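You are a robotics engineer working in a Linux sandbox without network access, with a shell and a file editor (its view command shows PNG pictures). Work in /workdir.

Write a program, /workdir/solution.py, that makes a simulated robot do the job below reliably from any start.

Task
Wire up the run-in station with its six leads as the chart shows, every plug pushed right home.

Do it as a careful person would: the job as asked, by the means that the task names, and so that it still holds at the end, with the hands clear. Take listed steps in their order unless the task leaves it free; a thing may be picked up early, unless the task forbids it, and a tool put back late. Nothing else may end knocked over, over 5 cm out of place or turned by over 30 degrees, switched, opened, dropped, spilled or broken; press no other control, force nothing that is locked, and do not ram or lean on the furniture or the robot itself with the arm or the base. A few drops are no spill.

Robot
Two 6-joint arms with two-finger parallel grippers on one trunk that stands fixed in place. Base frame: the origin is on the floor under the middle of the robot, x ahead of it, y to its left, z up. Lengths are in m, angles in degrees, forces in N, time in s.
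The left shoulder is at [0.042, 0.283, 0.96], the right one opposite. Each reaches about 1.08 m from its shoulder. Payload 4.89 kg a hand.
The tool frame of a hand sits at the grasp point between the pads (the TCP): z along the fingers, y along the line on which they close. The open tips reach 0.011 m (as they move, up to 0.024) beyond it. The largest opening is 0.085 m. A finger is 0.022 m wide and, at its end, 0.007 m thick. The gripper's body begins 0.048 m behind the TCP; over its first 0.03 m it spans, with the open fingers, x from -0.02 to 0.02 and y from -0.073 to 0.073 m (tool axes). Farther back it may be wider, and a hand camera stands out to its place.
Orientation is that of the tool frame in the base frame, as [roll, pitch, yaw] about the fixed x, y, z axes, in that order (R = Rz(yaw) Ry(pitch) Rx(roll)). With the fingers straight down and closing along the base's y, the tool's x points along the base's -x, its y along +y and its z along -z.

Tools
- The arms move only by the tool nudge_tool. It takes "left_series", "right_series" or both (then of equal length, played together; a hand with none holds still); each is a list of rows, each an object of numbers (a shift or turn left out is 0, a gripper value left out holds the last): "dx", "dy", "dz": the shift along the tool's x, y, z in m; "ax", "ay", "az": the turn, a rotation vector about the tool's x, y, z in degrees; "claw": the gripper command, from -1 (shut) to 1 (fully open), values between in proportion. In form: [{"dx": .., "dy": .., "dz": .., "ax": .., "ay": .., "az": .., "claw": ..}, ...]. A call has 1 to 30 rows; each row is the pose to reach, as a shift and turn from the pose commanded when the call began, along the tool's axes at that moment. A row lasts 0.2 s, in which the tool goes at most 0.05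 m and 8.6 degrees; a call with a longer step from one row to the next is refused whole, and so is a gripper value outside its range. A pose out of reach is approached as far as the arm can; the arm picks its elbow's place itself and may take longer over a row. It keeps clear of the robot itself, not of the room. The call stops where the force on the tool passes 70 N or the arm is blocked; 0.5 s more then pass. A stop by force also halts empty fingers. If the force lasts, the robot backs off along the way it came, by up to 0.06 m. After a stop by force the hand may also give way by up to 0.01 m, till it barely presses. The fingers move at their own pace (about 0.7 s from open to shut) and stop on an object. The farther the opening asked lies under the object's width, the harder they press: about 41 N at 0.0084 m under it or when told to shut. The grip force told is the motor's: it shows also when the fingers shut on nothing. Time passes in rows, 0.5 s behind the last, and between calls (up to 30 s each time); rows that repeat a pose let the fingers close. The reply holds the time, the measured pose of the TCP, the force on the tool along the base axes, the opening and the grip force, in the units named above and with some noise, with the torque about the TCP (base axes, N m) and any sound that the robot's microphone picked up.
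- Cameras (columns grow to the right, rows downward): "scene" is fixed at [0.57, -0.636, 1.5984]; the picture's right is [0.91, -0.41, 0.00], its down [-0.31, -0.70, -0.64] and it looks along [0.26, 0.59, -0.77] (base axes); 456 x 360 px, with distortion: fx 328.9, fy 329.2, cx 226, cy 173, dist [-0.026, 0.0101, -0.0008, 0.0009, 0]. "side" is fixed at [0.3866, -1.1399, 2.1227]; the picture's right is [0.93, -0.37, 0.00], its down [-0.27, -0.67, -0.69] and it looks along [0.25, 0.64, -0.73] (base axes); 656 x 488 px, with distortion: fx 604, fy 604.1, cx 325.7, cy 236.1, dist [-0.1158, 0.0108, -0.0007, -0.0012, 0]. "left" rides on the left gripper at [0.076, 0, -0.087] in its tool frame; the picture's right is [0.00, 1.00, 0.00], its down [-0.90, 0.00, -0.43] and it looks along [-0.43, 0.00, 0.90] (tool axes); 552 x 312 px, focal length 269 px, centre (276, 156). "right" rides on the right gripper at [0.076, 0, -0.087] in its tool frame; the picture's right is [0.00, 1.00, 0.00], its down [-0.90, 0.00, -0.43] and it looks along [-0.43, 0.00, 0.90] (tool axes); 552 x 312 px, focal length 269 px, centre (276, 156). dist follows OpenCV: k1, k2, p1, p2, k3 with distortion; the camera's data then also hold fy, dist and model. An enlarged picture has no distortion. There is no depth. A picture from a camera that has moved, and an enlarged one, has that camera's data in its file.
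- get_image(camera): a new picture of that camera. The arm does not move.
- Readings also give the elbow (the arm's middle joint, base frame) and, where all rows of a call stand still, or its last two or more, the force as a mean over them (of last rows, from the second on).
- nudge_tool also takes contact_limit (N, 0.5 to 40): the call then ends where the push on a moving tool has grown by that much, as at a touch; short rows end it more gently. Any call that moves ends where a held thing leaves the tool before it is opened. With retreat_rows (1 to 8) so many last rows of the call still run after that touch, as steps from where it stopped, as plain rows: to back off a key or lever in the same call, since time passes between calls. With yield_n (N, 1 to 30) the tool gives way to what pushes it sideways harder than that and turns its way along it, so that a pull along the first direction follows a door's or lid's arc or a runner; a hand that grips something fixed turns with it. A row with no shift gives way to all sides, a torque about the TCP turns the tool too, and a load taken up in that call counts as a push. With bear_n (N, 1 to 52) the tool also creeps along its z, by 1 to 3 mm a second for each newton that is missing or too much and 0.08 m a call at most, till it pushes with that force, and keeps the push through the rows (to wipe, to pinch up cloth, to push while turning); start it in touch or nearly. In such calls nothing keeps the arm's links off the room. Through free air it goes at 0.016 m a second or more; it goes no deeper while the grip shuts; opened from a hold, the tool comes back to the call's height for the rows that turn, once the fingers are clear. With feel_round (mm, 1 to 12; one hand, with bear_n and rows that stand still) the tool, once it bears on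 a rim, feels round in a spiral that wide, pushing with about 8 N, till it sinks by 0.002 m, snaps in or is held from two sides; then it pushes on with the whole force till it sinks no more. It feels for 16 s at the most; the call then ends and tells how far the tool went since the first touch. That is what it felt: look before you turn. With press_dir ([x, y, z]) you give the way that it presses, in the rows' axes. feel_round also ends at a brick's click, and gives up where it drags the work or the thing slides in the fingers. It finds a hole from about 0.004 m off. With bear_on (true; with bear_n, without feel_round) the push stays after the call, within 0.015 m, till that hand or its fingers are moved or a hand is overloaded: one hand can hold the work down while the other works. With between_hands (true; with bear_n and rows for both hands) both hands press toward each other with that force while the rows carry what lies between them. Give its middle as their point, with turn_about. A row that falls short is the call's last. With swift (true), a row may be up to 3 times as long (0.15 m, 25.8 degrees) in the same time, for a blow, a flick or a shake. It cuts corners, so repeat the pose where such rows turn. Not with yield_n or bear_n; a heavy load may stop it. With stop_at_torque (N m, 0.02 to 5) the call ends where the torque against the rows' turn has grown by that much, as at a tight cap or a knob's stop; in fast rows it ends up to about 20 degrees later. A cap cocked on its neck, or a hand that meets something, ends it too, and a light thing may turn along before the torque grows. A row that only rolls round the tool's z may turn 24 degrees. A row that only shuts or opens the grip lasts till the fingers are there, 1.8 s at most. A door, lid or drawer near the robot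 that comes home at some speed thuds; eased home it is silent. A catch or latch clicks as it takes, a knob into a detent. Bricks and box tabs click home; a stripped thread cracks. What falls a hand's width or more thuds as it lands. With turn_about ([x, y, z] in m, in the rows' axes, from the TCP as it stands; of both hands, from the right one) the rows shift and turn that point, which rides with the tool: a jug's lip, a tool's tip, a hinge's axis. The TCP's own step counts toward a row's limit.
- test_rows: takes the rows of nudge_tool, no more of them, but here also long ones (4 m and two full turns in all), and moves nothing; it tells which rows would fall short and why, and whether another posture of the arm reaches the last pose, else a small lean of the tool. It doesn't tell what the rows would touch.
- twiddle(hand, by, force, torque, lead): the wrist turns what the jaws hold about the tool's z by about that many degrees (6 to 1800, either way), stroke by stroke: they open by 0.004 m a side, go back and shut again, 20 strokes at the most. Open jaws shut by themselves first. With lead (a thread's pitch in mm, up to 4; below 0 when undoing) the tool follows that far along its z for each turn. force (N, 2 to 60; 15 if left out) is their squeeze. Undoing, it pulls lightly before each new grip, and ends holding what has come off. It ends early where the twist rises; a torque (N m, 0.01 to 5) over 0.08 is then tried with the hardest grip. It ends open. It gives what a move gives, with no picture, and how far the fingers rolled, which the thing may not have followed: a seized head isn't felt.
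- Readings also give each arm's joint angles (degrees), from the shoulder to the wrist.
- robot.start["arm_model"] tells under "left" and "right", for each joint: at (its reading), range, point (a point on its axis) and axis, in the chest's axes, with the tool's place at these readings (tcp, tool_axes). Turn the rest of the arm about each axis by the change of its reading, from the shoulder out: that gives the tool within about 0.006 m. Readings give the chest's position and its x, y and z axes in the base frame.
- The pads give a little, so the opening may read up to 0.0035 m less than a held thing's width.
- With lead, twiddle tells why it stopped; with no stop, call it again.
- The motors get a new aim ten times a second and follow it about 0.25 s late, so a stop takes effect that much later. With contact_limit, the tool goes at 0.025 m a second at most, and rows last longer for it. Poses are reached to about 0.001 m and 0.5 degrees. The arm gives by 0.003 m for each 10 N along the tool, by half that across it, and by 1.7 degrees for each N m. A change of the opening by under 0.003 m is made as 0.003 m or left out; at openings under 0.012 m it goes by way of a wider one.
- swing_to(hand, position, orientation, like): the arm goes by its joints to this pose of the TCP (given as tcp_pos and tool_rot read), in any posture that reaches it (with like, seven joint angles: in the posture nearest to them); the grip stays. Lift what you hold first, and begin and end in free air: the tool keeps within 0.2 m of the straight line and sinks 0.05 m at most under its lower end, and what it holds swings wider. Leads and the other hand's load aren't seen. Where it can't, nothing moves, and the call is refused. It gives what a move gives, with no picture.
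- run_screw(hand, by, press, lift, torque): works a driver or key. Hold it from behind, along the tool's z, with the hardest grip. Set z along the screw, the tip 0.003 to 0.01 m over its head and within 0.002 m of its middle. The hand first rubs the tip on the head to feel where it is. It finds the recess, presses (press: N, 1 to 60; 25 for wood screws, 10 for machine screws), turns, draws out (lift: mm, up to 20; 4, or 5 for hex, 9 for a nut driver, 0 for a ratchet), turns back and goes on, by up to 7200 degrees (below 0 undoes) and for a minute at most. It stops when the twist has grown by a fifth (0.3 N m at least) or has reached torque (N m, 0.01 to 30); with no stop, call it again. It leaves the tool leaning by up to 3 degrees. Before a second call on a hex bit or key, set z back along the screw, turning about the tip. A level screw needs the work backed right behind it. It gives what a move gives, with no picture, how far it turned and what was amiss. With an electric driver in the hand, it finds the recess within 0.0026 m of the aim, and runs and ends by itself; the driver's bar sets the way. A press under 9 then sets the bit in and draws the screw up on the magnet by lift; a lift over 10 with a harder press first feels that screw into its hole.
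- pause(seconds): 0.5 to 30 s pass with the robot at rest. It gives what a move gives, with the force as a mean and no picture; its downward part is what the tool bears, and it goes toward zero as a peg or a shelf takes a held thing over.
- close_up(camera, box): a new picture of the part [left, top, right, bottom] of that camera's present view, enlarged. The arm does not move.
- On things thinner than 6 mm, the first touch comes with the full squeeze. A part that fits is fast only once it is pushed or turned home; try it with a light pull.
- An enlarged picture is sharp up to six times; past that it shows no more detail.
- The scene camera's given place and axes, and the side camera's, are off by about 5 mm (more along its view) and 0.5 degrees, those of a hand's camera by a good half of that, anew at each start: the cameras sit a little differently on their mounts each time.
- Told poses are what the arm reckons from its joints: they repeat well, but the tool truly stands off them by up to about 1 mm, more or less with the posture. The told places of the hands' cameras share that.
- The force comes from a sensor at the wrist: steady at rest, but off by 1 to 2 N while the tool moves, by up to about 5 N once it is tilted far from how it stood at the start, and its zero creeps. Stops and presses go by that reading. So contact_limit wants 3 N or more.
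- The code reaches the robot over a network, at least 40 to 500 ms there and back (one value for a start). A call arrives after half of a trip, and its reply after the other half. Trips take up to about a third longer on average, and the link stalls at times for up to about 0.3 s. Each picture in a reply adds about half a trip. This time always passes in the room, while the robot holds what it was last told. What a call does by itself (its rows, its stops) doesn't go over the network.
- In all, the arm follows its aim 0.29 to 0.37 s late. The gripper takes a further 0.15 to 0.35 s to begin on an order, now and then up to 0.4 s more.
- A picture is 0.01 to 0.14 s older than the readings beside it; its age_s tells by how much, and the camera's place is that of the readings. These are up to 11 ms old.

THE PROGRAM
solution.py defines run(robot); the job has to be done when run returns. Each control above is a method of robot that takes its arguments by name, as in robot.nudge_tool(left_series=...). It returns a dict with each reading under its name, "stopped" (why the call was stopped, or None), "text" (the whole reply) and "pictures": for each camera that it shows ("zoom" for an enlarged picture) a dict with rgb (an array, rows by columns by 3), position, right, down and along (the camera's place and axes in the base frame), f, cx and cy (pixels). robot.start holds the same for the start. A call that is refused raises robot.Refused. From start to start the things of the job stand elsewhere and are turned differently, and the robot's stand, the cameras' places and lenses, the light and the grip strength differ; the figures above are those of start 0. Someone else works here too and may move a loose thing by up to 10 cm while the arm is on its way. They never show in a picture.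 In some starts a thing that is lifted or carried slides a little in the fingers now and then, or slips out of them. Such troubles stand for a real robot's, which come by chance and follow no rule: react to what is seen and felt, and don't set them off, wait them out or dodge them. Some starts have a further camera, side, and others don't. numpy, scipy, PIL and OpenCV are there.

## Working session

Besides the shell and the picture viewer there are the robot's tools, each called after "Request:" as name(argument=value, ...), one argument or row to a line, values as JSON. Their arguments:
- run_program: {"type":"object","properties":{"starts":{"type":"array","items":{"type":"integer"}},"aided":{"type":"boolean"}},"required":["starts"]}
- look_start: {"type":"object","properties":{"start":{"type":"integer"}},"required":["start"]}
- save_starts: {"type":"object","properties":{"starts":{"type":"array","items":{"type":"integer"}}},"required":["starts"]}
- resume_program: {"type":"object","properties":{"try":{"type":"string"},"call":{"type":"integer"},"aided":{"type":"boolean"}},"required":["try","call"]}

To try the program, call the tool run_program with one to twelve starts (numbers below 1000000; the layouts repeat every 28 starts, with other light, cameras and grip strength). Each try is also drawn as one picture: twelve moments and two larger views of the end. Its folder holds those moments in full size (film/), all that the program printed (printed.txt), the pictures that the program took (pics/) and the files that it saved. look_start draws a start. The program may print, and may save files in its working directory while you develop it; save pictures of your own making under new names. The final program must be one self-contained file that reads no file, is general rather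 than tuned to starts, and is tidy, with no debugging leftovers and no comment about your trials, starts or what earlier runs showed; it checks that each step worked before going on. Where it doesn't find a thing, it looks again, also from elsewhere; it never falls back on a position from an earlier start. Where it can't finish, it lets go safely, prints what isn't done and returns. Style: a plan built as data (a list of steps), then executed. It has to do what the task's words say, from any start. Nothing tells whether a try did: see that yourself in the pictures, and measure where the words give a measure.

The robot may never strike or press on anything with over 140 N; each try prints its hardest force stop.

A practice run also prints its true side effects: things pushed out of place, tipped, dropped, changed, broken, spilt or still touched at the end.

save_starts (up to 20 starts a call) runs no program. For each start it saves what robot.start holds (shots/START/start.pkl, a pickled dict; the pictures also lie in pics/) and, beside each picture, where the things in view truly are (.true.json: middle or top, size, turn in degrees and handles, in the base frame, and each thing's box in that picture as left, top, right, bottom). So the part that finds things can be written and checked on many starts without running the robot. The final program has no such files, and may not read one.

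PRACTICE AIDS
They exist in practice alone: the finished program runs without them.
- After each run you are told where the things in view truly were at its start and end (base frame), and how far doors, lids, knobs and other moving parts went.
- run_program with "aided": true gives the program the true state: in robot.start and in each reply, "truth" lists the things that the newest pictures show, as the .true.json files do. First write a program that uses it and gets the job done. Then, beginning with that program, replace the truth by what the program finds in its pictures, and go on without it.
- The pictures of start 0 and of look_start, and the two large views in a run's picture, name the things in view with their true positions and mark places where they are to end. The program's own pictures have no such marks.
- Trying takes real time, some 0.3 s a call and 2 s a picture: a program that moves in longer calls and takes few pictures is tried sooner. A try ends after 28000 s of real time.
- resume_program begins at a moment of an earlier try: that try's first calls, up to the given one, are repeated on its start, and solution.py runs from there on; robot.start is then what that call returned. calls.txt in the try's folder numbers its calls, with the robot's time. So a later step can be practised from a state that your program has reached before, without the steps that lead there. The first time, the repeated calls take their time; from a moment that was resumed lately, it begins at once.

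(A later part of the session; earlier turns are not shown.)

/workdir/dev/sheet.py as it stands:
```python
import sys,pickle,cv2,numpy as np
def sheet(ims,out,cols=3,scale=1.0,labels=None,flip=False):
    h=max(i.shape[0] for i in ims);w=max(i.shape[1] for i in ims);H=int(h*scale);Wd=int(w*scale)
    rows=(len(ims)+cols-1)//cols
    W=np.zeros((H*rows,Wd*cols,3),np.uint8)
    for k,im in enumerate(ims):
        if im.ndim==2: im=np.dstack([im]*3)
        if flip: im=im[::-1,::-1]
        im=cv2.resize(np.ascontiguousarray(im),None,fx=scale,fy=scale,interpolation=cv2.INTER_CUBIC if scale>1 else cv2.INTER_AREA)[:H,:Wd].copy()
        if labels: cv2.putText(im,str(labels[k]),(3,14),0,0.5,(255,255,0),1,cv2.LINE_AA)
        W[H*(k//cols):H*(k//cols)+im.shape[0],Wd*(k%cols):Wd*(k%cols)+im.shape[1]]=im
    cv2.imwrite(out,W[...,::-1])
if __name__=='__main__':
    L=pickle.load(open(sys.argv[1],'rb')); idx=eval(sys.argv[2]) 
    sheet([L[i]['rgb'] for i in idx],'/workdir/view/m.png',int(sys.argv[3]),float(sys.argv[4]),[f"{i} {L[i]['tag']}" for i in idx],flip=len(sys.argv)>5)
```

```bash
cd /workdir && cat src/7_moves.py src/8_plan.py dev/hook.py
```

```text
# ------------------------------------------------------ taking hold of a lead

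# A way to take a lead: the hand, the tool's pose with the fingertips down on the support, the opening
# to come down with and the opening when it holds.
Grip = namedtuple("Grip", "hand pose gap width")

SETBACK = 0.007         # from a plug's front to the pads, when it is held for plugging in
PLAY = 0.0025           # between a plug and each pad, as the fingers come and go
CARRY_HEIGHT = 0.075
TUG = 9                 # the pull at which a lead counts as caught
GIVE = 0.00017          # how far the arm gives, for each newton against the plug


def reaching(point, rotation, gap, support):
    """The tool pose whose axis runs through a point and whose fingertips are just down on a support."""
    pose = frame(point, rotation)
    return pose @ frame([0, 0, (support - lowest(pose, gap)) / rotation[2, 2]])


def raised(pose, height):
    return shifted(pose, [0, 0, height])


def able_hands(cell, poses):
    """The hands that reach all these poses, the one at work first."""
    return sorted((hand for hand in cell.hands if all(hand.spare(pose) > 0.008 for pose in poses)),
                  key=lambda hand: hand.parked)


def way_down_is_free(cell, pose, gap):
    boxes = obstacles(cell.plugged)
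    return all(clearance(raised(pose, height), gap, boxes, 0.005) > 0.003 for height in (0.004, 0.025, 0.05, 0.08))


def plugging_pose(plug, tilt):
    shape = SHAPES[plug.lead]
    point = transform(levelled(plug.pose), [shape.length / 2 - SETBACK - PAD_WIDTH / 2, 0, 0])
    return reaching(point, fingers_down(angles(plug.pose)[0], tilt), shape.width + 2 * PLAY, support_of(plug))


def plugging_grip(cell, plug, socket):
    """A grip with which a plug can be taken where it lies and pushed into a socket; else None."""
    width = SHAPES[plug.lead].width
    gap = width + 2 * PLAY
    for tilt in (10, 5, 15, 20, 25, 30):
        pose = plugging_pose(plug, tilt)
        home = seated(socket) @ inverse(levelled(plug.pose)) @ pose
        hands = able_hands(cell, [pose, raised(pose, 0.08), home, raised(home, 0.05), shifted(home, [-0.08, 0, 0.06])])
        if hands and way_down_is_free(cell, pose, gap) and clearance(home, gap, obstacles(cell.plugged), 0.005) > MM:
            return Grip(hands[0], pose, gap, width)
    return None


def lifting_grip(cell, pose, width, support):
    """A grip, as upright as may be, about a place on a lead that runs along the pose's x; else None."""
    gap = max(width + 2 * PLAY, 0.015)
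    for tilt, about in ((0, 0), (0, 180), (10, 0), (10, 180), (20, 0), (20, 180)):
        tool = reaching(pose[:3, 3], fingers_down(angles(pose)[0] + about, tilt), gap, support)
        hands = able_hands(cell, [tool, raised(tool, 0.08)])
        if hands and way_down_is_free(cell, tool, gap):
            return Grip(hands[0], tool, gap, width)
    return None


def hover(grip, plug):
    """Bring the fingers over a plug and check on it once more. Returns the grip and the plug, corrected."""
    hand = grip.hand
    hand.travel(raised(grip.pose, 0.08), gap=grip.gap, settle=0)
    hand.move(raised(grip.pose, 0.03), stride=0.02, settle=2)
    seen, misfit = fit_plug([hand.picture(plug.pose[:3, 3], 2)], plug, (0.002, 0.003, 0.0003, 0.1, 0.5, 4))
    note('hover', plug.lead, between(plug.pose, seen.pose) * [1e3, 1e3, 1e3, 1, 1, 1], round(misfit, 2))
    if misfit > 0.5 or apart(seen.pose, plug.pose) > 0.006:
        raise Setback(f"the {plug.lead} plug has moved")
    change = levelled(seen.pose) @ inverse(levelled(plug.pose))
    change[2, 3] = 0
    return grip._replace(pose=change @ grip.pose), seen


def touch_down(hand, pose, height):
    """Lower the hand from a height above a pose till it touches. Returns how far above the pose that is."""
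    if not hand.move(raised(pose, height), stride=0.005, contact_limit=5):
        hand.move(raised(pose, -0.004), stride=0.002, contact_limit=4)
    return hand.pose[2, 3] - pose[2, 3]


def close_on(grip, height, highest):
    """Come down about a lead and shut the fingers. Returns how far above the support they touched."""
    hand = grip.hand
    touch = touch_down(hand, grip.pose, height)
    if touch > highest:
        raise Setback("something lies under the fingers")
    hand.nudge([raised(hand.pose, 0.7 * MM)] * 2)
    hand.holding = True
    hand.set_gap(0)
    note('closed', round(touch * 1e3, 1), round((hand.gap - grip.width) * 1e3, 1))
    if not -0.0036 < hand.gap - grip.width < 0.003:
        raise Setback("the fingers did not shut on the lead alone")
    return touch


def carry(hand, *goals):
    """Move a held lead through some poses, gently enough to notice if it catches or slips out."""
    gap = hand.gap
    stopped = hand.move(*goals, stride=0.03, contact_limit=TUG)
    if hand.gap < 0.6 * gap:
        raise Setback("the lead slipped out of the fingers")
    if stopped:
        raise Setback("the lead caught on something")


def carry_to(hand, goal):
    """Lift a held lead over the others and bring it above a pose."""
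    height = max(CARRY_HEIGHT, hand.pose[2, 3] - fingertip(hand.gap) + 0.02)
    carry(hand, raised(hand.pose, height - lowest(hand.pose, hand.gap)))
    carry(hand, *hand.route(raised(goal, height - lowest(goal, hand.gap)), 0.03))


def let_go(hand):
    """Open the fingers a little and draw them clear."""
    hand.set_gap(max(hand.gap + 2 * PLAY, 0.013))
    hand.holding = False
    hand.move(hand.pose @ frame([0, 0, -0.02]), shifted(hand.pose @ frame([0, 0, -0.03]), [0, 0, 0.05]), stride=0.015)


def lay_down(hand):
    """Lower a held lead on to what lies below it and let go."""
    ground = raised(hand.pose, -lowest(hand.pose, hand.gap))
    touch_down(hand, ground, min(0.016, lowest(hand.pose, hand.gap)))
    hand.nudge([raised(hand.pose, MM)] * 2)
    let_go(hand)


def recover(hand):
    """After a setback: lay down what the hand holds, clear of the units, and lift the hand."""
    if hand.holding:
        height = lowest(hand.pose, hand.gap)
        if hand.gap > CABLE / 2 and height > 0.012 and not UNIT_HEIGHT - MM < height < UNIT_HEIGHT + 0.006:
            hand.shift([min(0, -0.09 - hand.pose[0, 3]), 0, 0], stride=0.01, contact_limit=2 * TUG)
            lay_down(hand)
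        else:
            let_go(hand)
    elif lowest(hand.pose, hand.gap) < 0.08:
        hand.shift([0, 0, 0.09 - lowest(hand.pose, hand.gap)], stride=0.015)


# ------------------------------------------------------------ setting plugs free

def raking_pose(cell, plug):
    """Where shut fingers can come down behind a plug near the units, or on it: (hand, pose), else None."""
    shape = SHAPES[plug.lead]
    far = max(transform(plug.pose, np.vstack(plug_parts(plug.lead)))[:, 0])
    x = min(far + 0.002 + PAD_WIDTH / 2, -0.0025 - PAD_WIDTH / 2)
    landing = 0 if x - PAD_WIDTH / 2 > far + MM else shape.height - 2 * MM
    boxes = obstacles(cell.plugged)
    for tilt, lean, back in product((0, 5, 10, 20), (0, -15, 15, -30, 30), (0, 2 * MM, 5 * MM)):
        pose = reaching([x - back, plug.pose[1, 3], landing], fingers_down(0, tilt, lean), 0, landing)
        way = [pose, pose @ frame([0, 0, -0.01]), shifted(pose, [-0.03, 0, 0]), shifted(pose, [-0.06, 0, 0])]
        hands = able_hands(cell, way + [shifted(pose, [-0.04, 0, 0.09])])
        if hands and all(clearance(p, 0, boxes, 0.005) > 0 for p in way):
            return hands[0], raised(pose, -landing)
    return None


def rake(cell, plug, hand, pose):
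    """Draw a plug away from the units with the shut fingers. Returns where it should lie then."""
    shape = SHAPES[plug.lead]
    above = raised(pose, shape.height + 0.012)
    hand.travel(shifted(above, [-0.04, 0, 0.06]), gap=0, settle=0)
    if hand.move(shifted(above, [-0.02, 0, 0]), above, stride=0.015, contact_limit=8):
        raise Setback("something is in the fingers' way")
    on_top = touch_down(hand, pose, shape.height + 0.007) > 0.6 * shape.height
    stroke = 0.075 + plug.pose[0, 3]
    if on_top and shape.round:
        stroke = min(stroke, 2 * (pose[0, 3] + PAD_WIDTH / 2 - plug.pose[0, 3]))
    note('rake', plug.lead, on_top, round(stroke * 1e3))
    if on_top:
        down = -hand.pose[2, :3]
        hand.shift([-stroke - 0.005, 0, 0], stride=0.005, bear_n=6, press_dir=down.tolist())
    else:
        hand.move(raised(hand.pose, 1.5 * MM), shifted(hand.pose, [-stroke - 0.004, 0, 1.5 * MM]),
                  stride=0.005, contact_limit=15)
    hand.move(raised(hand.pose, 0.02), shifted(hand.pose, [-0.02, 0, 0.08]), stride=0.02)
    return plug._replace(pose=shifted(plug.pose, [-stroke * (0.5 if on_top and shape.round else 1), 0, 0]))


def move_aside(cell, plug, socket, grip, places):
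    """Carry a held lead so that its plug comes to lie at the first of some places that will do."""
    hand, start = grip.hand, levelled(plug.pose)
    goals = ((place, raised(place @ inverse(start) @ grip.pose, start[2, 3] - place[2, 3] - support_of(plug)))
             for place in places)
    goals = ((place, goal) for place, goal in goals if hand in able_hands(cell, [goal, raised(goal, 0.08)])
             and -0.23 < goal[0, 3] and way_down_is_free(cell, goal, grip.gap))
    goals = list(islice(goals, 150))
    if not goals:
        raise Setback(f"there is no room for the {plug.lead} plug")
    handy = (pair for pair in goals if plugging_grip(cell, plug._replace(pose=pair[0]), socket))
    place, goal = next(handy, None) or min(goals, key=lambda pair: abs(pair[0][1, 3] - socket.y))
    note('move aside', plug.lead, plug.pose[:3, 3] * 1e3, place[:3, 3] * 1e3, angles(place)[0].round())
    carry_to(hand, goal)
    lay_down(hand)
    return plug._replace(pose=place)


def set_free(cell, plug, views, socket, anchor):
    """Bring a plug to a better place, in the most promising way. Returns where it should lie then."""
    shape, support = SHAPES[plug.lead], support_of(plug)
    overhead = cell.look([-0.12, np.clip(plug.pose[1, 3], -0.45, 0.45), 0], OVERHEAD, 1.4)
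    if overhead is None:
        raise Setback(f"the {plug.lead} plug is out of sight")
    hidden = hidden_mask(overhead, cell.plugged, 0)
    ways = []
    for along in (-0.003, 0.003, -0.010, 0.010, -0.017, 0.017):
        pose = levelled(plug.pose) @ frame([along, 0, 0])
        grip = lifting_grip(cell, pose, shape.width, support)
        if grip:
            over = crowding(views, plug, pose, 0.013, (0, 0.35 * shape.width), [shape.height + CABLE / 2])
            beside = crowding(views, plug, pose, 0.013, (shape.width / 2, grip.gap / 2 + 0.008), [0.002, 0.01, 0.02])
            ways.append((2 * over + 0.1 * beside + 700 * abs(along), "body", grip))
    for index, pose in list(enumerate(trace_cable(overhead, plug, hidden)))[2::3] if support == 0 else ():
        grip = lifting_grip(cell, pose, CABLE, 0)
        if grip:
            shown = [view for view in views if view.shows(pose[:3, 3], 40)] or [overhead]
            beside = crowding(shown, plug, pose, 0.014, (0, grip.gap / 2 + 0.008), [0.002, 0.01, 0.02])
            ways.append((25 + 1.2 * index + beside, "cable", grip))
    if support == 0 and plug.pose[0, 3] > -0.065:
        stroke = raking_pose(cell, plug)
        ways += [(45, "rake", stroke)] if stroke else []
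    if not ways:
        raise Setback(f"the {plug.lead} plug cannot be got at")
    note('ways', [(round(c), k) for c, k, _ in sorted(ways, key=lambda w: w[0])[:5]])
    _, kind, way = min(ways, key=lambda way: way[0] + (8 if way[1] == "rake" else 20) * cell.tries[socket, way[1]])
    cell.tries[socket, kind] += 1
    if kind == "rake":
        return rake(cell, plug, *way)
    if kind == "body":
        grip, plug = hover(way, plug)
        close_on(grip, shape.height + 0.008, plug.pose[2, 3] - support + 0.3 * shape.height)
    else:
        grip = way
        grip.hand.travel(raised(grip.pose, 0.08), gap=grip.gap, settle=0)
        close_on(grip, 0.012, 0.003)
    return move_aside(cell, plug, socket, grip, free_places(overhead, plug, hidden, anchor))


# ------------------------------------------------------------------ plugging in

def steady_force(hand):
    hand.nudge([hand.pose] * 2)
    return hand.force


def aim(hand, held, socket):
    """Bring a held plug in front of its socket by the hand's camera.

    Returns the plug's pose in the tool frame and the tool's pose at which it will be home.
    """
    shape = SHAPES[socket.lead]
    plug = Plug(socket.lead, hand.pose @ held)
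    plug, misfit = fit_plug([hand.picture(plug.pose[:3, 3], 3)], plug, (0.002, 0.0006, 0.0006, 0.3, 3, 1), held=True)
    note('in hand', plug.lead, between(hand.pose @ held, plug.pose) * [1e3, 1e3, 1e3, 1, 1, 1], round(misfit, 2))
    if misfit > 0.5:
        raise Setback(f"the {plug.lead} plug lies badly in the fingers")
    held = inverse(hand.pose) @ plug.pose
    home = seated(socket) @ inverse(held)
    carry(hand, shifted(home, [-shape.tip - 0.03, 0, 0.015]), shifted(home, [-shape.tip - 0.02, 0, 0]))
    seen = find_socket(hand.picture(mouth(socket), 3), socket, 0.004)
    note('socket', socket.name, None if seen is None else (seen - mouth(socket)) * 1e3)
    return held, home if seen is None else shifted(home, seen - mouth(socket))


def enter(hand, home, socket):
    """Lead the tip into the socket, feeling for it if it meets the rim. Returns the force in free air."""
    tip = SHAPES[socket.lead].tip
    hand.move(shifted(home, [-tip - 0.004, 0, 0]), stride=0.006, contact_limit=TUG)
    zero = steady_force(hand)
    hand.move(shifted(home, [0.002, 0, 0]), stride=0.0012, contact_limit=12)
    note('entered', round((hand.pose[0, 3] - home[0, 3] + tip) * 1e3, 1), hand.force - zero)
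    if hand.pose[0, 3] - home[0, 3] + tip < 0.0025:
        hand.nudge([hand.pose] * 2, bear_n=12, feel_round=4, press_dir=hand.pose[0, :3].tolist())
        note('felt', (hand.pose[:3, 3] - home[:3, 3] + [tip, 0, 0]) * 1e3, hand.force - zero)
    return zero if hand.pose[0, 3] - home[0, 3] + tip > 0.0025 else None


def press_home(hand, zero, farthest):
    """Push straight on, ever harder, till the plug has snapped in and stops. Returns whether it did."""
    snaps = hand.cell.snaps
    for force in (22, 32, 42, 52):
        push = zero[0] - hand.force[0]
        room = farthest - hand.pose[0, 3]
        if room > 0 and push < force - 3:
            hand.shift([room + GIVE * (force - push), 0, 0], stride=0.001, contact_limit=float(min(40, force - push)))
        note('pressed', force, round((farthest - hand.pose[0, 3]) * 1e3, 1), hand.force - zero, hand.cell.snaps - snaps)
        if hand.cell.snaps > snaps and force > 25:
            return True
    return hand.cell.snaps > snaps


def ease_off(hand, zero):
    """Take the load off a plug that is in its socket, before the fingers open."""
    for _ in range(2):
        load = steady_force(hand) - zero
        if np.linalg.norm(load) > 3:
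            hand.nudge([shifted(hand.pose, GIVE * load)] * 2)


def insert(cell, hand, held, socket):
    """Carry a held plug to its socket, push it home and let go."""
    shape = SHAPES[socket.lead]
    carry_to(hand, shifted(seated(socket), [-shape.tip - 0.07, 0, 0]) @ inverse(held))
    for _ in range(3):
        snaps = cell.snaps
        held, home = aim(hand, held, socket)
        zero = enter(hand, home, socket)
        if zero is not None:
            break
        hand.move(shifted(hand.pose, [-0.025, 0, 0]), shifted(hand.pose, [-0.07, 0, 0.04]), stride=0.01)
    else:
        raise Setback(f"the {socket.lead} plug did not find {socket.name}")
    snapped = press_home(hand, zero, home[0, 3] + 0.004) or cell.snaps > snaps
    ease_off(hand, zero)
    let_go(hand)
    cell.plugged.add(socket)
    if not snapped:
        cell.doubtful.add(socket)
    standing_out(cell, socket)


# -------------------------------------------------------------------- the plan

# anchor: x and y of the lead's other end, and how far from it the plug may be carried.
Step = namedtuple("Step", "action socket plug anchor")
ROUNDS = 30
CLEAN = 12              # square mm of other leads that may show where the fingers go


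def hemmed_in(cell, plug):
    """Whether a plug lies where the fingers cannot come down about it."""
    return support_of(plug) > 0 or not way_down_is_free(cell, plugging_pose(plug, 10), SHAPES[plug.lead].width + 0.009)


def draw_out(cell, socket, plug, anchor):
    """Get a plug away from the units."""
    for _ in range(6):
        plug, views = examine(cell, plug)
        if not hemmed_in(cell, plug):
            return
        plug = set_free(cell, plug, views, socket, anchor)
    raise Setback(f"the {plug.lead} plug stays hemmed in")


def connect(cell, socket, plug, anchor):
    """Take a plug, after setting it free of the other leads if need be, and push it into its socket."""
    shape = SHAPES[plug.lead]
    for _ in range(5):
        plug, views = examine(cell, plug)
        grip = plugging_grip(cell, plug, socket)
        pads = levelled(plug.pose) @ frame([shape.length / 2 - SETBACK - PAD_WIDTH / 2, 0, 0])
        beside = crowding(views, plug, pads, 0.014, (shape.width / 2, shape.width / 2 + PLAY + 0.008), [0.002, 0.01, 0.02])
        over = crowding(views, plug, levelled(plug.pose), 0.024, (0, shape.width / 2), [shape.height + CABLE / 2, 0.02])
        note('examined', plug.lead, plug.pose[:3, 3] * 1e3, angles(plug.pose), grip is not None, beside, over)
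        if grip and beside + over <= CLEAN * (1 + cell.tries[socket, "body"]):
            grip, plug = hover(grip, plug)
            touch = close_on(grip, shape.height + 0.006, 0.0025)
            lying = frame([*plug.pose[:2, 3], support_of(plug) + touch + shape.height / 2], levelled(plug.pose)[:3, :3])
            held = inverse(grip.hand.pose) @ lying
            held = frame(held[:3, 3] * [1, 0, 1], turn(pitch=np.degrees(np.arcsin(held[2, 0])) - 180))
            return insert(cell, grip.hand, held, socket)
        plug = set_free(cell, plug, views, socket, anchor)
    raise Setback(f"the {plug.lead} plug stays entangled")


def make_plan(cell):
    """Look at the leads and list the steps that can be taken next, one for each lead at most."""
    jobs = []
    for lead, plugs in survey(cell).items():
        note('survey', lead, [np.r_[p.pose[:3, 3] * 1e3, angles(p.pose)[0]].round().astype(int).tolist() for p in plugs])
        sockets = vacant(cell, lead)
        ends = [[*mouth(socket)[:2], SPAN] for socket in cell.plugged if socket.lead == lead]
        if len(plugs) == 1 and len(sockets) == 2:
            sockets = [min(sockets, key=lambda socket: abs(socket.y - plugs[0].pose[1, 3]))]
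        for plug, socket in zip(plugs, sockets):
            others = [[*other.pose[:2, 3], SPAN + 0.07] for other in plugs if other is not plug]
            jobs.append((socket, plug, np.array((ends + others + [[0, 0, 1]])[0])))
    steps = [Step(draw_out, *job) for job in sorted(jobs, key=lambda job: job[1].pose[0, 3])
             if hemmed_in(cell, job[1]) and cell.tries[job[0], draw_out] < 3]
    if not steps:
        for job in sorted(jobs, key=lambda job: abs(job[1].pose[1, 3]) + 0.3 * cell.tries[job[0], connect]):
            if all(step.plug.lead != job[1].lead for step in steps):
                steps.append(Step(connect, *job))
    return steps


def execute(cell, steps):
    """Carry out steps till one fails or a plug is heard to come out."""
    for step in steps:
        cell.tries[step.socket, step.action] += 1
        note('STEP', step.action.__name__, step.socket.name, cell.reply['clock'])
        step.action(cell, step.socket, step.plug, step.anchor)
        if cell.doubtful:
            return


def run(robot):
    cell = Cell(robot)
    locate_station(cell)
    for _ in range(ROUNDS):
        try:
            for socket in list(cell.doubtful):
                if standing_out(cell, socket) is None:
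                    cell.plugged.discard(socket)
                cell.doubtful.discard(socket)
            if len(cell.plugged) == len(SOCKETS):
                break
            execute(cell, make_plan(cell))
        except Setback as setback:
            note('SETBACK', setback)
            cell.tries['setbacks'] += 1
            for hand in cell.hands:
                recover(hand)
            if cell.tries['setbacks'] > 5:
                break
    for hand in cell.both:
        hand.park()
    print(len(cell.plugged), 'plugged', cell.tries['setbacks'], 'setbacks')


# ---- development logging (not part of the final program)
import pickle as _pickle, sys as _sys, time as _time
_LOG = open('views.pkl', 'wb')
_picture = Hand.picture
def _logged(self, point=None, zoom=1.0):
    view = _picture(self, point, zoom)
    f = _sys._getframe(1); names = []
    while f is not None and len(names) < 3: names.append(f.f_code.co_name); f = f.f_back
    truth = [dict(t, pose=inverse(self.station) @ frame(t['centre'], turn(t['yaw'] + 90))) for t in self.cell.reply.get('truth') or [] if 'plug' in t['name']]
    d = dict(view.__dict__, rgb=cv2.imencode('.png', view.rgb)[1], tag='<'.join(names), side=self.side, truth=truth, point=point,
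             station=self.station, mount=self.mount, clock=self.cell.reply['clock'], plugged=[s.name for s in self.cell.plugged], call=_N[0])
    _pickle.dump(d, _LOG); _LOG.flush(); view.index = _N[1]; _N[1] += 1
    return view
Hand.picture = _logged
_N = [0, 0]
_call = Cell.call
_CALLS = open('moves.txt', 'w')
def _counted(self, tool, **a):
    r = _call(self, tool, **a); _N[0] += 1
    if tool not in ('close_up', 'get_image'):
        h = self.both[int('right_series' in a)]; p = h.pose
        f = _sys._getframe(1); names = []
        while f is not None and len(names) < 2:
            if f.f_code.co_name not in ('nudge', 'move', 'shift'): names.append(f.f_code.co_name)
            f = f.f_back
        extra = [l[:90] for l in r['text'].split('\n') if not l.startswith(('left', 'right', 'chest', 'clock'))]
        print(_N[0], r['clock'], h.side[0], '<'.join(names), np.round(p[:3, 3] * 1e3, 1), np.round(angles(p @ inverse(frame(rotation=fingers_down()))), 1), 'F', np.round(h.force, 1), 'g', round(h.gap * 1e3, 1), h.reading('gripper_force'), *extra, file=_CALLS, flush=True)
    return r
Cell.call = _counted
np.set_printoptions(precision=1, suppress=True, linewidth=200)
_NOTES = open('notes.txt', 'w')
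def note(*a): print(_N[0], f'v{_N[1]}', *a, file=_NOTES, flush=True)
```

```bash
cd /workdir && ls runs && ls runs/015_start28 && cat dev/lib.py dev/ov.py dev/held.py && head -c 3000 runs/015_start28/notes.txt
```

```text
003_start0
004_start0
005_start0
006_start0
007_start0
008_start0
009_start0
010_start0
010_start14
010_start33
010_start62
011_start0
012_start0
013_start30
013_start31
014_start28
014_start29
014_start32
014_start33
014_start34
014_start35
014_start36
014_start37
014_start38
014_start42
014_start49
014_start55
015_start28
015_start29
015_start35
calls.txt
film
film.png
moves.txt
notes.txt
pics
printed.txt
solution.py
views.pkl
import glob,pickle,sys,time,os
sys.path.insert(0,'/workdir/dev')
from sheet import sheet as contact
for _f in sorted(glob.glob('/workdir/src/*.py')): exec(compile(open(_f).read(),_f,'exec'))
def note(*a): print(*a)
np.set_printoptions(precision=1,suppress=True,linewidth=200)
def load(run):
    d=run if run.startswith('/') else sorted(glob.glob(f'/workdir/runs/{run}*'))[-1]
    out=[]
    with open(d+'/views.pkl','rb') as f:
        while True:
            try: x=pickle.load(f)
            except Exception: break
            v=View.__new__(View); v.maps=v.tone=None; v.__dict__.update(x); v.rgb=cv2.imdecode(x['rgb'],1); v.index=len(out); out.append(v)
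    return out
def show(ims,cols=3,scale=1.0,labels=None,flip=False): contact(ims,'/workdir/view/m.png',cols,scale,labels,flip)
def showv(V,cols=3,scale=1.0): show([v.rgb for v in V],cols,scale,[f"{v.index} c{v.call} {v.tag.split('<')[0]}" for v in V],True)
def body_pose(t):
    c=t['name'].split()[0]; sh=SHAPES[c]
    return c, t['pose']@frame([-(sh.tip-RELIEF)/2,0,0])
def draw(v,plug,col=(255,0,255),im=None,k=1):
    im=cv2.resize(v.rgb,None,fx=k,fy=k,interpolation=cv2.INTER_CUBIC) if im is None else im
    for part in plug_parts(plug.lead):
        h=cv2.convexHull(np.int32(((v.project(transform(plug.pose,part))+.5)*k-.5)*16)); cv2.polylines(im,[h],True,col,1,cv2.LINE_AA,4)
    return im
def crop(v,plug,size=.035,out=200,extra=()):
    c=v.project(plug.pose[:3,3]); r=size*v.focal/transform(inverse(v.pose),plug.pose[:3,3])[2]; k=out/2/r
    w=View.__new__(View); w.__dict__.update(v.__dict__); w.focal=v.focal*k; w.centre=(v.centre-c)*k+out/2
    w.rgb=cv2.warpAffine(v.rgb,np.array([[k,0,out/2-k*c[0]],[0,k,out/2-k*c[1]]]),(out,out),flags=cv2.INTER_CUBIC)
    im=draw(w,plug)
    for p in extra: draw(w,p,(0,255,255),im)
    return im
PAL=dict(black=(90,90,90),white=(255,255,255),red=(255,0,0),blue=(0,80,255),green=(0,220,0),yellow=(255,220,0))
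def classes(v): return np.clip(sum(lead_maps(v)[c][...,None]*np.array(PAL[c]) for c in PAL),0,255).astype(np.uint8)
if __name__=='__main__':
    V=load(sys.argv[1]); showv([V[i] for i in eval(sys.argv[2]) if i<len(V)],int(sys.argv[3]),float(sys.argv[4]))
from lib import *
def mosaics(run):
    V=load(run); T=[v for v in V if 'survey' in v.tag and abs(v.point[2])<.01 and abs(abs(v.point[1])-.17)>.01 and abs(v.point[1])<.5]
    G=[];out=[]
    for v in T:
        if G and v.index==G[-1][-1].index+1 and len(G[-1])<3: G[-1].append(v)
        else: G.append([v])
    for T in G:
        s=level_sheet([-.115,0,.005],(1.14,.33),.0012); P=s.points()
        im=np.zeros(s.size[::-1]+(3,),np.uint8); best=np.full(s.size[::-1],9.)
        for v in T:
            f=v.flatten(s); dd=np.abs(P[...,1]-v.point[1]); m=(f.max(-1)>0)&(dd<best); im[m]=f[m]; best[m]=dd[m]
        out.append((im,f'{run[-2:]} c{T[0].call} t{T[0].clock:.0f}'))
    return out
if __name__=='__main__':
    A=[]
    for a in sys.argv[1:]:
        run,_,sel=a.partition(':'); M=mosaics(run); A+=[M[i] for i in eval(sel) if i<len(M)] if sel else M
    show([a[0] for a in A],2,1,[a[1] for a in A])
from lib import *
for run in sys.argv[1:]:
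    V=load(run); seen=None
    N={int(l.split()[0]):l.strip() for l in open(sorted(glob.glob(f'/workdir/runs/{run}*'))[-1]+'/notes.txt') if 'in hand' in l}
    for v in V:
        if v.call in N:
            tipc=transform(v.tool,[0,0,.02])
            T=[t for t in v.truth if np.linalg.norm(t['pose'][:3,3]-tipc)<.03]
            if T:
                t=T[0]; c,P=body_pose(t)
                print(run[-2:],N[v.call].split('hand')[1],'| v',v.index,'true tilt',t['tilt'],'yaw',round(angles(P)[0]),'in tool',transform(inverse(v.tool),P[:3,3])*1e3,'tooltilt',round(180-np.degrees(np.arccos(v.tool[2,2]))))
            else: print(run[-2:],N[v.call].split('hand')[1])
37 v18 survey black [[-191, 423, 6, 90], [-211, -107, 6, -90]]
37 v18 survey white [[-77, 497, 4, 82], [-141, -31, 4, -97]]
37 v18 survey blue [[-42, 144, 6, 90], [-34, -388, 6, -90]]
37 v18 survey red [[-30, 372, 6, 82], [-93, -155, 6, -97]]
37 v18 survey green [[-27, 231, 5, 90], [-13, -301, 5, -90]]
37 v18 survey yellow [[-130, 220, 6, 82], [-195, -309, 6, -97]]
37 v18 STEP draw_out DRIVER OUT 1 54.5
43 v21 ways [(45, 'rake')]
47 v21 rake blue False 33
53 v23 STEP draw_out DOCK B 85.5
60 v26 ways [(45, 'rake')]
64 v26 rake blue True 42
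70 v28 STEP draw_out DOCK A 118.9
77 v31 ways [(31, 'cable'), (35, 'cable'), (38, 'cable'), (45, 'rake'), (45, 'cable')]
82 v31 closed 1.1 -0.8
82 v31 move aside red [-30.8 367.9   6. ] [-135.   337.9    5.5] 74.0
93 v33 STEP draw_out DRIVER LAMP 169.8
99 v36 ways [(45, 'rake')]
103 v36 rake green True 46
111 v39 ways [(45, 'rake')]
115 v39 rake green False 31
121 v41 STEP draw_out LAMP 224.7
128 v44 ways [(45, 'rake')]
132 v44 rake green True 44
145 v49 survey black [[-191, 425, 6, 90], [-211, -107, 6, -90]]
145 v49 survey white [[-77, 497, 4, 82], [-142, -32, 4, -97]]
145 v49 survey blue [[-77, 141, 6, 98], [-59, -387, 6, -90]]
145 v49 survey red [[-131, 339, 6, 68], [-91, -173, 6, -105]]
145 v49 survey green [[-96, 220, 5, 112], [-54, -302, 5, -90]]
145 v49 survey yellow [[-131, 219, 6, 82], [-195, -309, 6, -97]]
145 v49 STEP connect DRIVER SCAN 271.7
149 v51 examined white [-141.4  -31.1    4.6] [-95.8   4.8   0.2] True 159.75 0.0
152 v52 ways [(15, 'body'), (16, 'body'), (17, 'body'), (17, 'body'), (24, 'body')]
155 v53 hover white [-0.8 -0.3  1.2  0.  -2.1 -1.1] 0.26
159 v53 closed 4.7 0.1
159 v53 move aside white [-141.6  -30.4    6. ] [-125.    -0.4    4.5] -97.0
170 v55 examined white [-126.    -2.4    4.7] [-90.8   3.6   0. ] True 0.0 0.0
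173 v56 hover white [-1.4 -0.   1.6  0.  -2.1 -1.2] 0.31
177 v56 closed 1.2 0.1
180 v57 in hand white [  6.1  -0.3  -4.5  -0.  -30.9   0.2] 0.4
182 v58 socket DRIVER SCAN [0.  0.2 0.6]
186 v58 entered -44.2 [-1.  -0.1  0. ]
187 v58 felt [-43.1  -3.2  17.4] [-0.5 -0.4  0.2]
189 v59 in hand white [  0.1  -0.2  -5.2  -0.  -10.7  -0.5] 0.34
191 v60 socket DRIVER SCAN None
196 v60 entered -84.7 [0.4 0.6 0.1]
197 v60 felt [-83.   -6.2  35.1] [-0.5  0.5  0. ]
199 v61 in hand white [ 0.2 -0.2 -3.  -0.1  0.  -0.3] 0.4
201 v62 socket DRIVER SCAN None
207 v62 entered -103.3 [-0.1  0.7 -0.8]
208 v62 felt [-101.2   -9.    44.1] [ 0.2  0.2 -0.6]
209 v62 SETBACK the white plug did not find DRIVER SCAN
222 v65 survey black [[-190, 424, 6, 90], [-210, -106, 6, -90]]
222 v65 survey white [[-81, 463, 4, 75], [-194, 46, 4, 7]]
222 v65 survey blue [[-77, 141, 6, 98], [-59, -387, 6, -90]]
222 v65 survey red [[-130, 352, 6, 82], [-91, -173, 6, -97]]
222 v65 survey green [[-88, 220, 5, 112], [-47, -303, 5, -90]]
222 v65 survey yellow [[-131, 219, 6, 82], [-195, -309, 6, -97]]
222 v65 STEP draw_out LAMP 443.2
229 v68 ways [(45, 'rake')]
233 v68 rake green False 28
246 v73 survey black [[-190,
```

View /workdir/start0/pics/000_side.png

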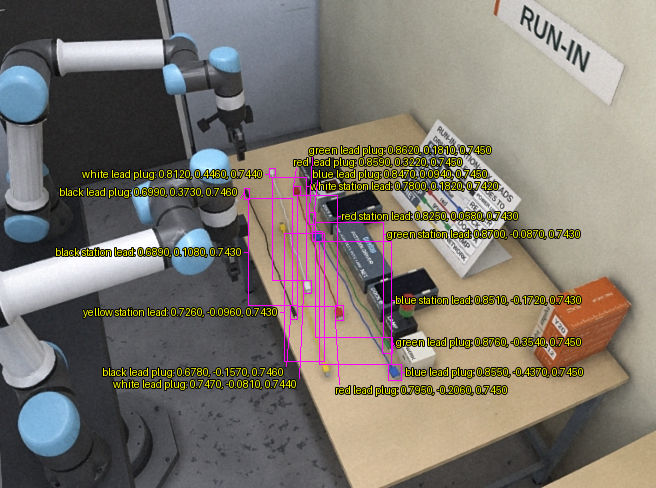

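```bash
cd /workdir/dev && python ov.py 015_start28:"[0,1,4,7]" 015_start35:"[0,1,3,5]" 015_start29:"[0,1,3,5]"
```

```text
(no output)
```

View /workdir/view/m.png

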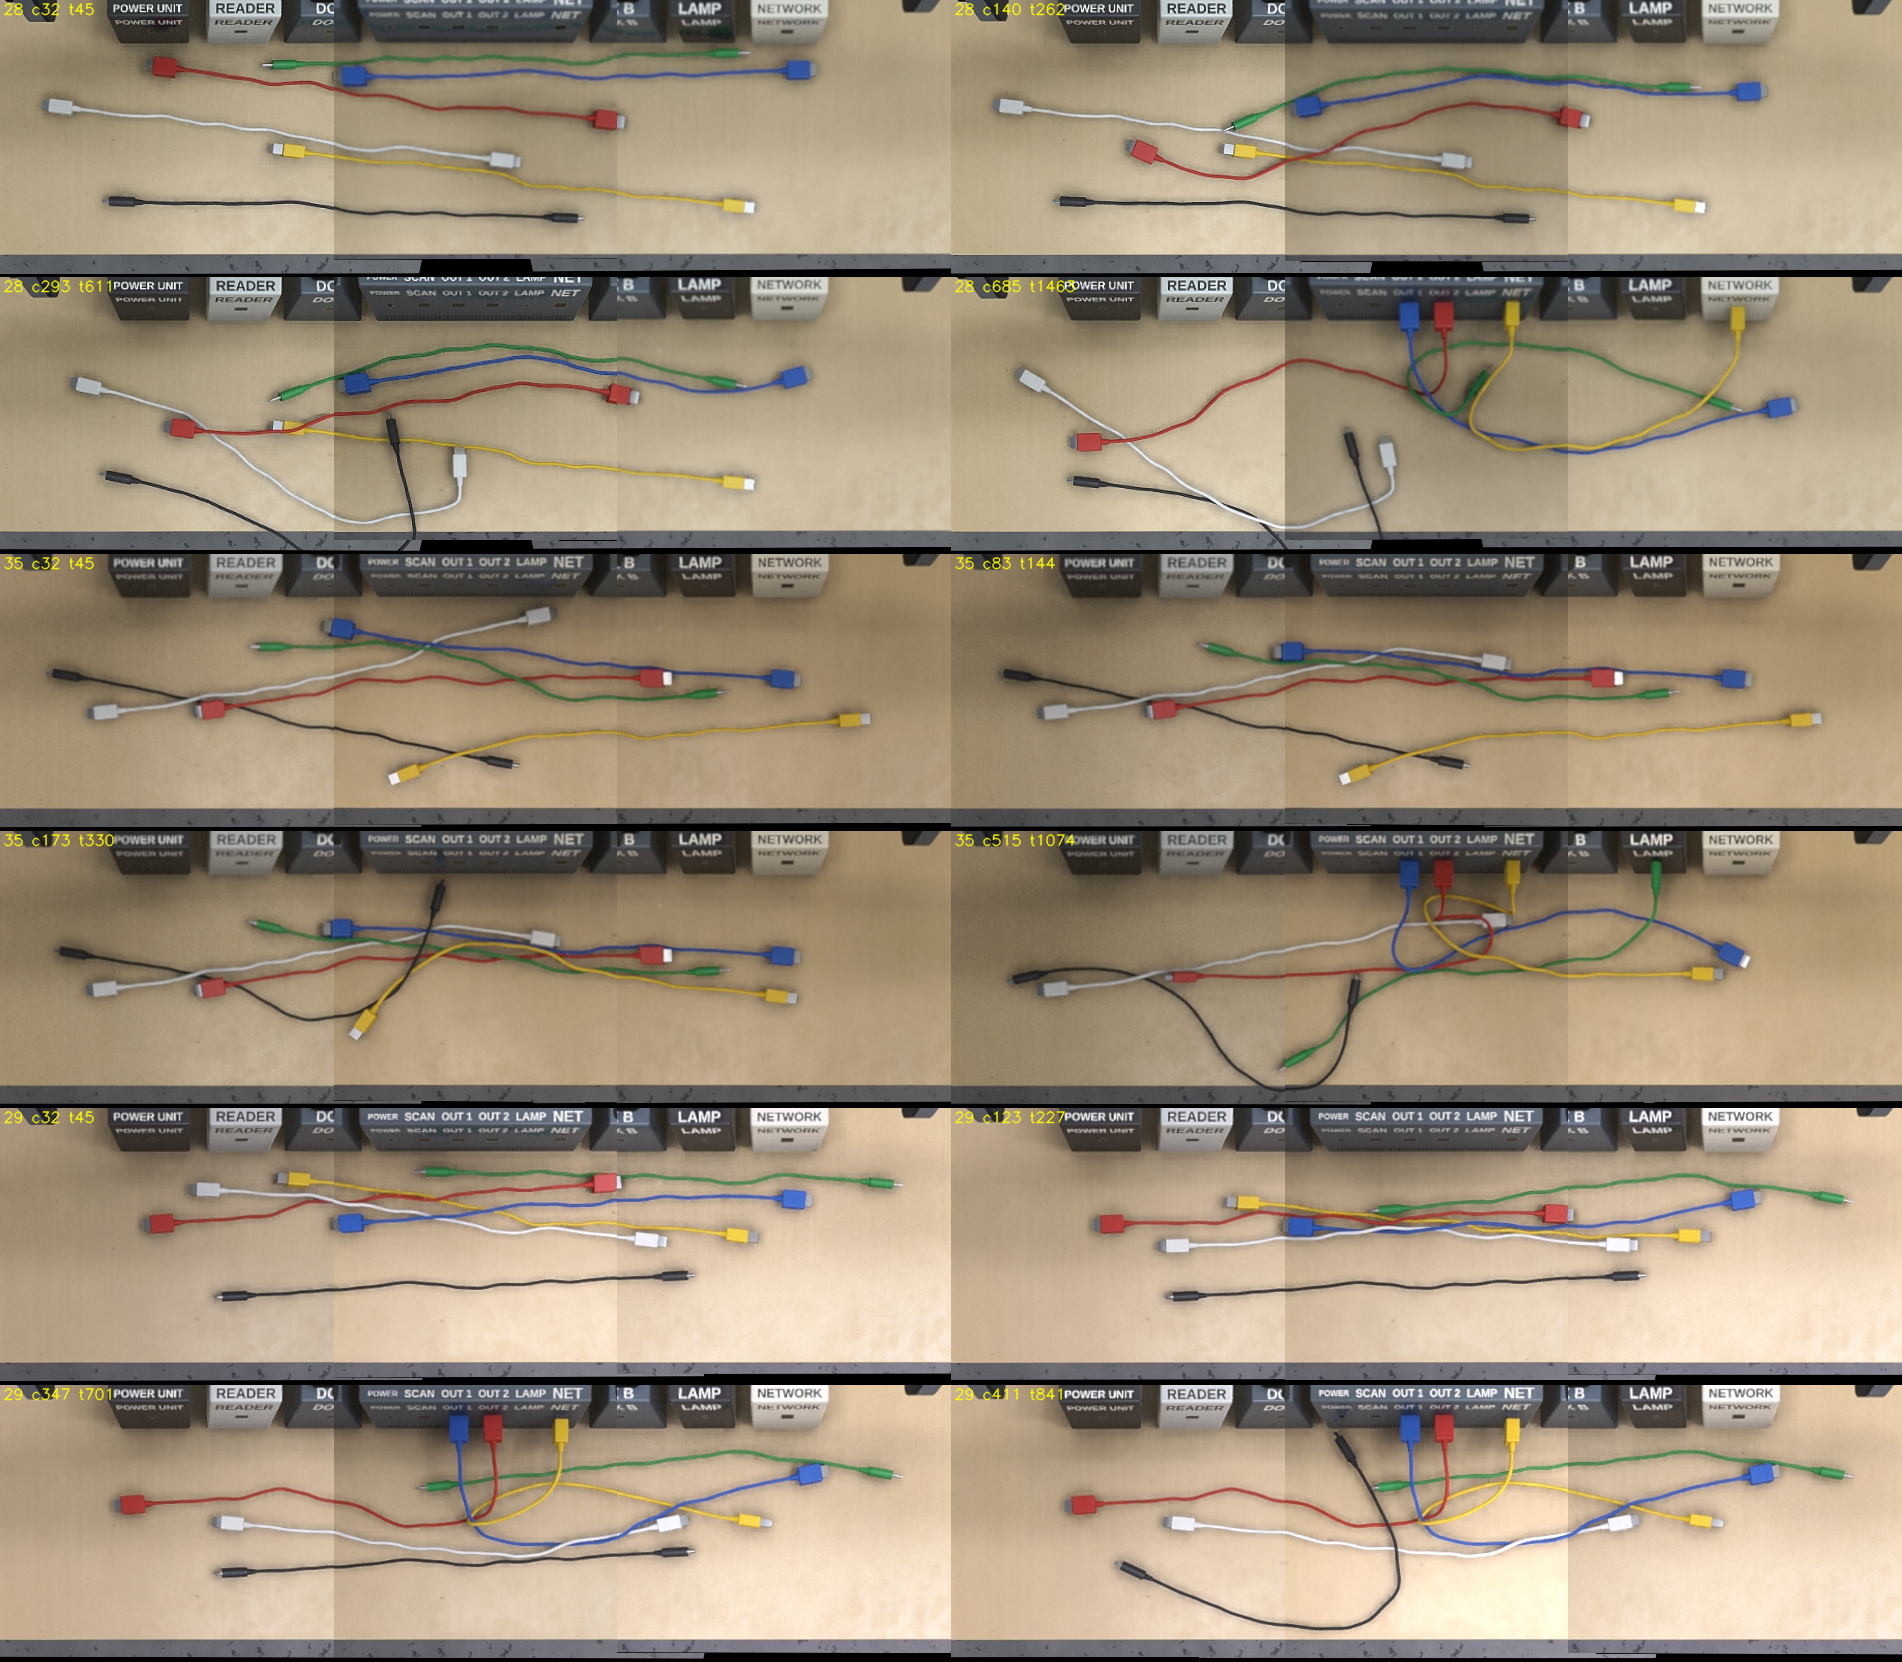

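```bash
cd /workdir/runs && nproc && free -g | head -2 && for d in 014_start28 014_start55 014_start42 015_start28 015_start29 015_start35; do echo $d; ls -l --time-style=full-iso $d | awk 'NR>1{print "  ",$7,$5,$9}' | cut -c1-11,21-; tail -1 $d/calls.txt | cut -c1-100; done; stat -c '%y' ../solution.py; cat 015_start28/printed.txt | head -20
```

```text
2
               total        used        free      shared  buff/cache   available
Mem:               3           0           3           0           0           3
014_start28
   00:00:000 1228 calls.txt
   11:06:592 4096 film
   00:00:000 1328264 film.png
   11:06:547 3027 moves.txt
   11:06:188 139 notes.txt
   11:06:549 4096 pics
   11:06:543 14 printed.txt
   11:05:497 31013 solution.py
   11:06:543 7168704 views.pkl
62 100.1 s close_up
014_start55
   00:00:000 1233 calls.txt
   11:07:206 4096 film
   00:00:000 1395628 film.png
   11:07:158 3006 moves.txt
   11:06:375 141 notes.txt
   11:07:150 4096 pics
   11:07:159 14 printed.txt
   11:06:056 31013 solution.py
   11:07:159 7651820 views.pkl
62 107.7 s close_up
014_start42
   00:00:000 1146 calls.txt
   11:06:565 4096 film
   00:00:000 1454772 film.png
   11:06:510 2802 moves.txt
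   11:06:137 144 notes.txt
   11:06:518 4096 pics
   11:06:511 14 printed.txt
   11:05:507 31013 solution.py
   11:06:511 6920054 views.pkl
58 95.7 s close_up
015_start28
   00:00:000 23072 calls.txt
   12:05:574 4096 film
   00:00:000 1383581 film.png
   12:05:338 81800 moves.txt
   12:05:187 17959 notes.txt
   12:04:584 20480 pics
   12:05:338 21 printed.txt
   11:22:274 68579 solution.py
   12:04:588 53922638 views.pkl
1008 2150.6 s nudge_tool
015_start29
   00:00:000 20201 calls.txt
   12:01:259 4096 film
   00:00:000 1491916 film.png
   12:01:032 71125 moves.txt
   12:00:458 17017 notes.txt
   12:00:299 20480 pics
   12:01:032 22 printed.txt
   11:22:277 68579 solution.py
   12:00:293 55505453 views.pkl
889 1774.8 s nudge_tool
015_start35
   00:00:000 15111 calls.txt
   11:55:321 4096 film
   00:00:000 1347758 film.png
   11:55:150 69520 moves.txt
   11:55:130 11766 notes.txt
   11:55:138 16384 pics
   11:55:150 21 printed.txt
   11:22:273 68579 solution.py
   11:55:135 40844423 views.pkl
672 1369.7 s nudge_tool
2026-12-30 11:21:56.405007586 +0000
9 plugged 6 setbacks
```

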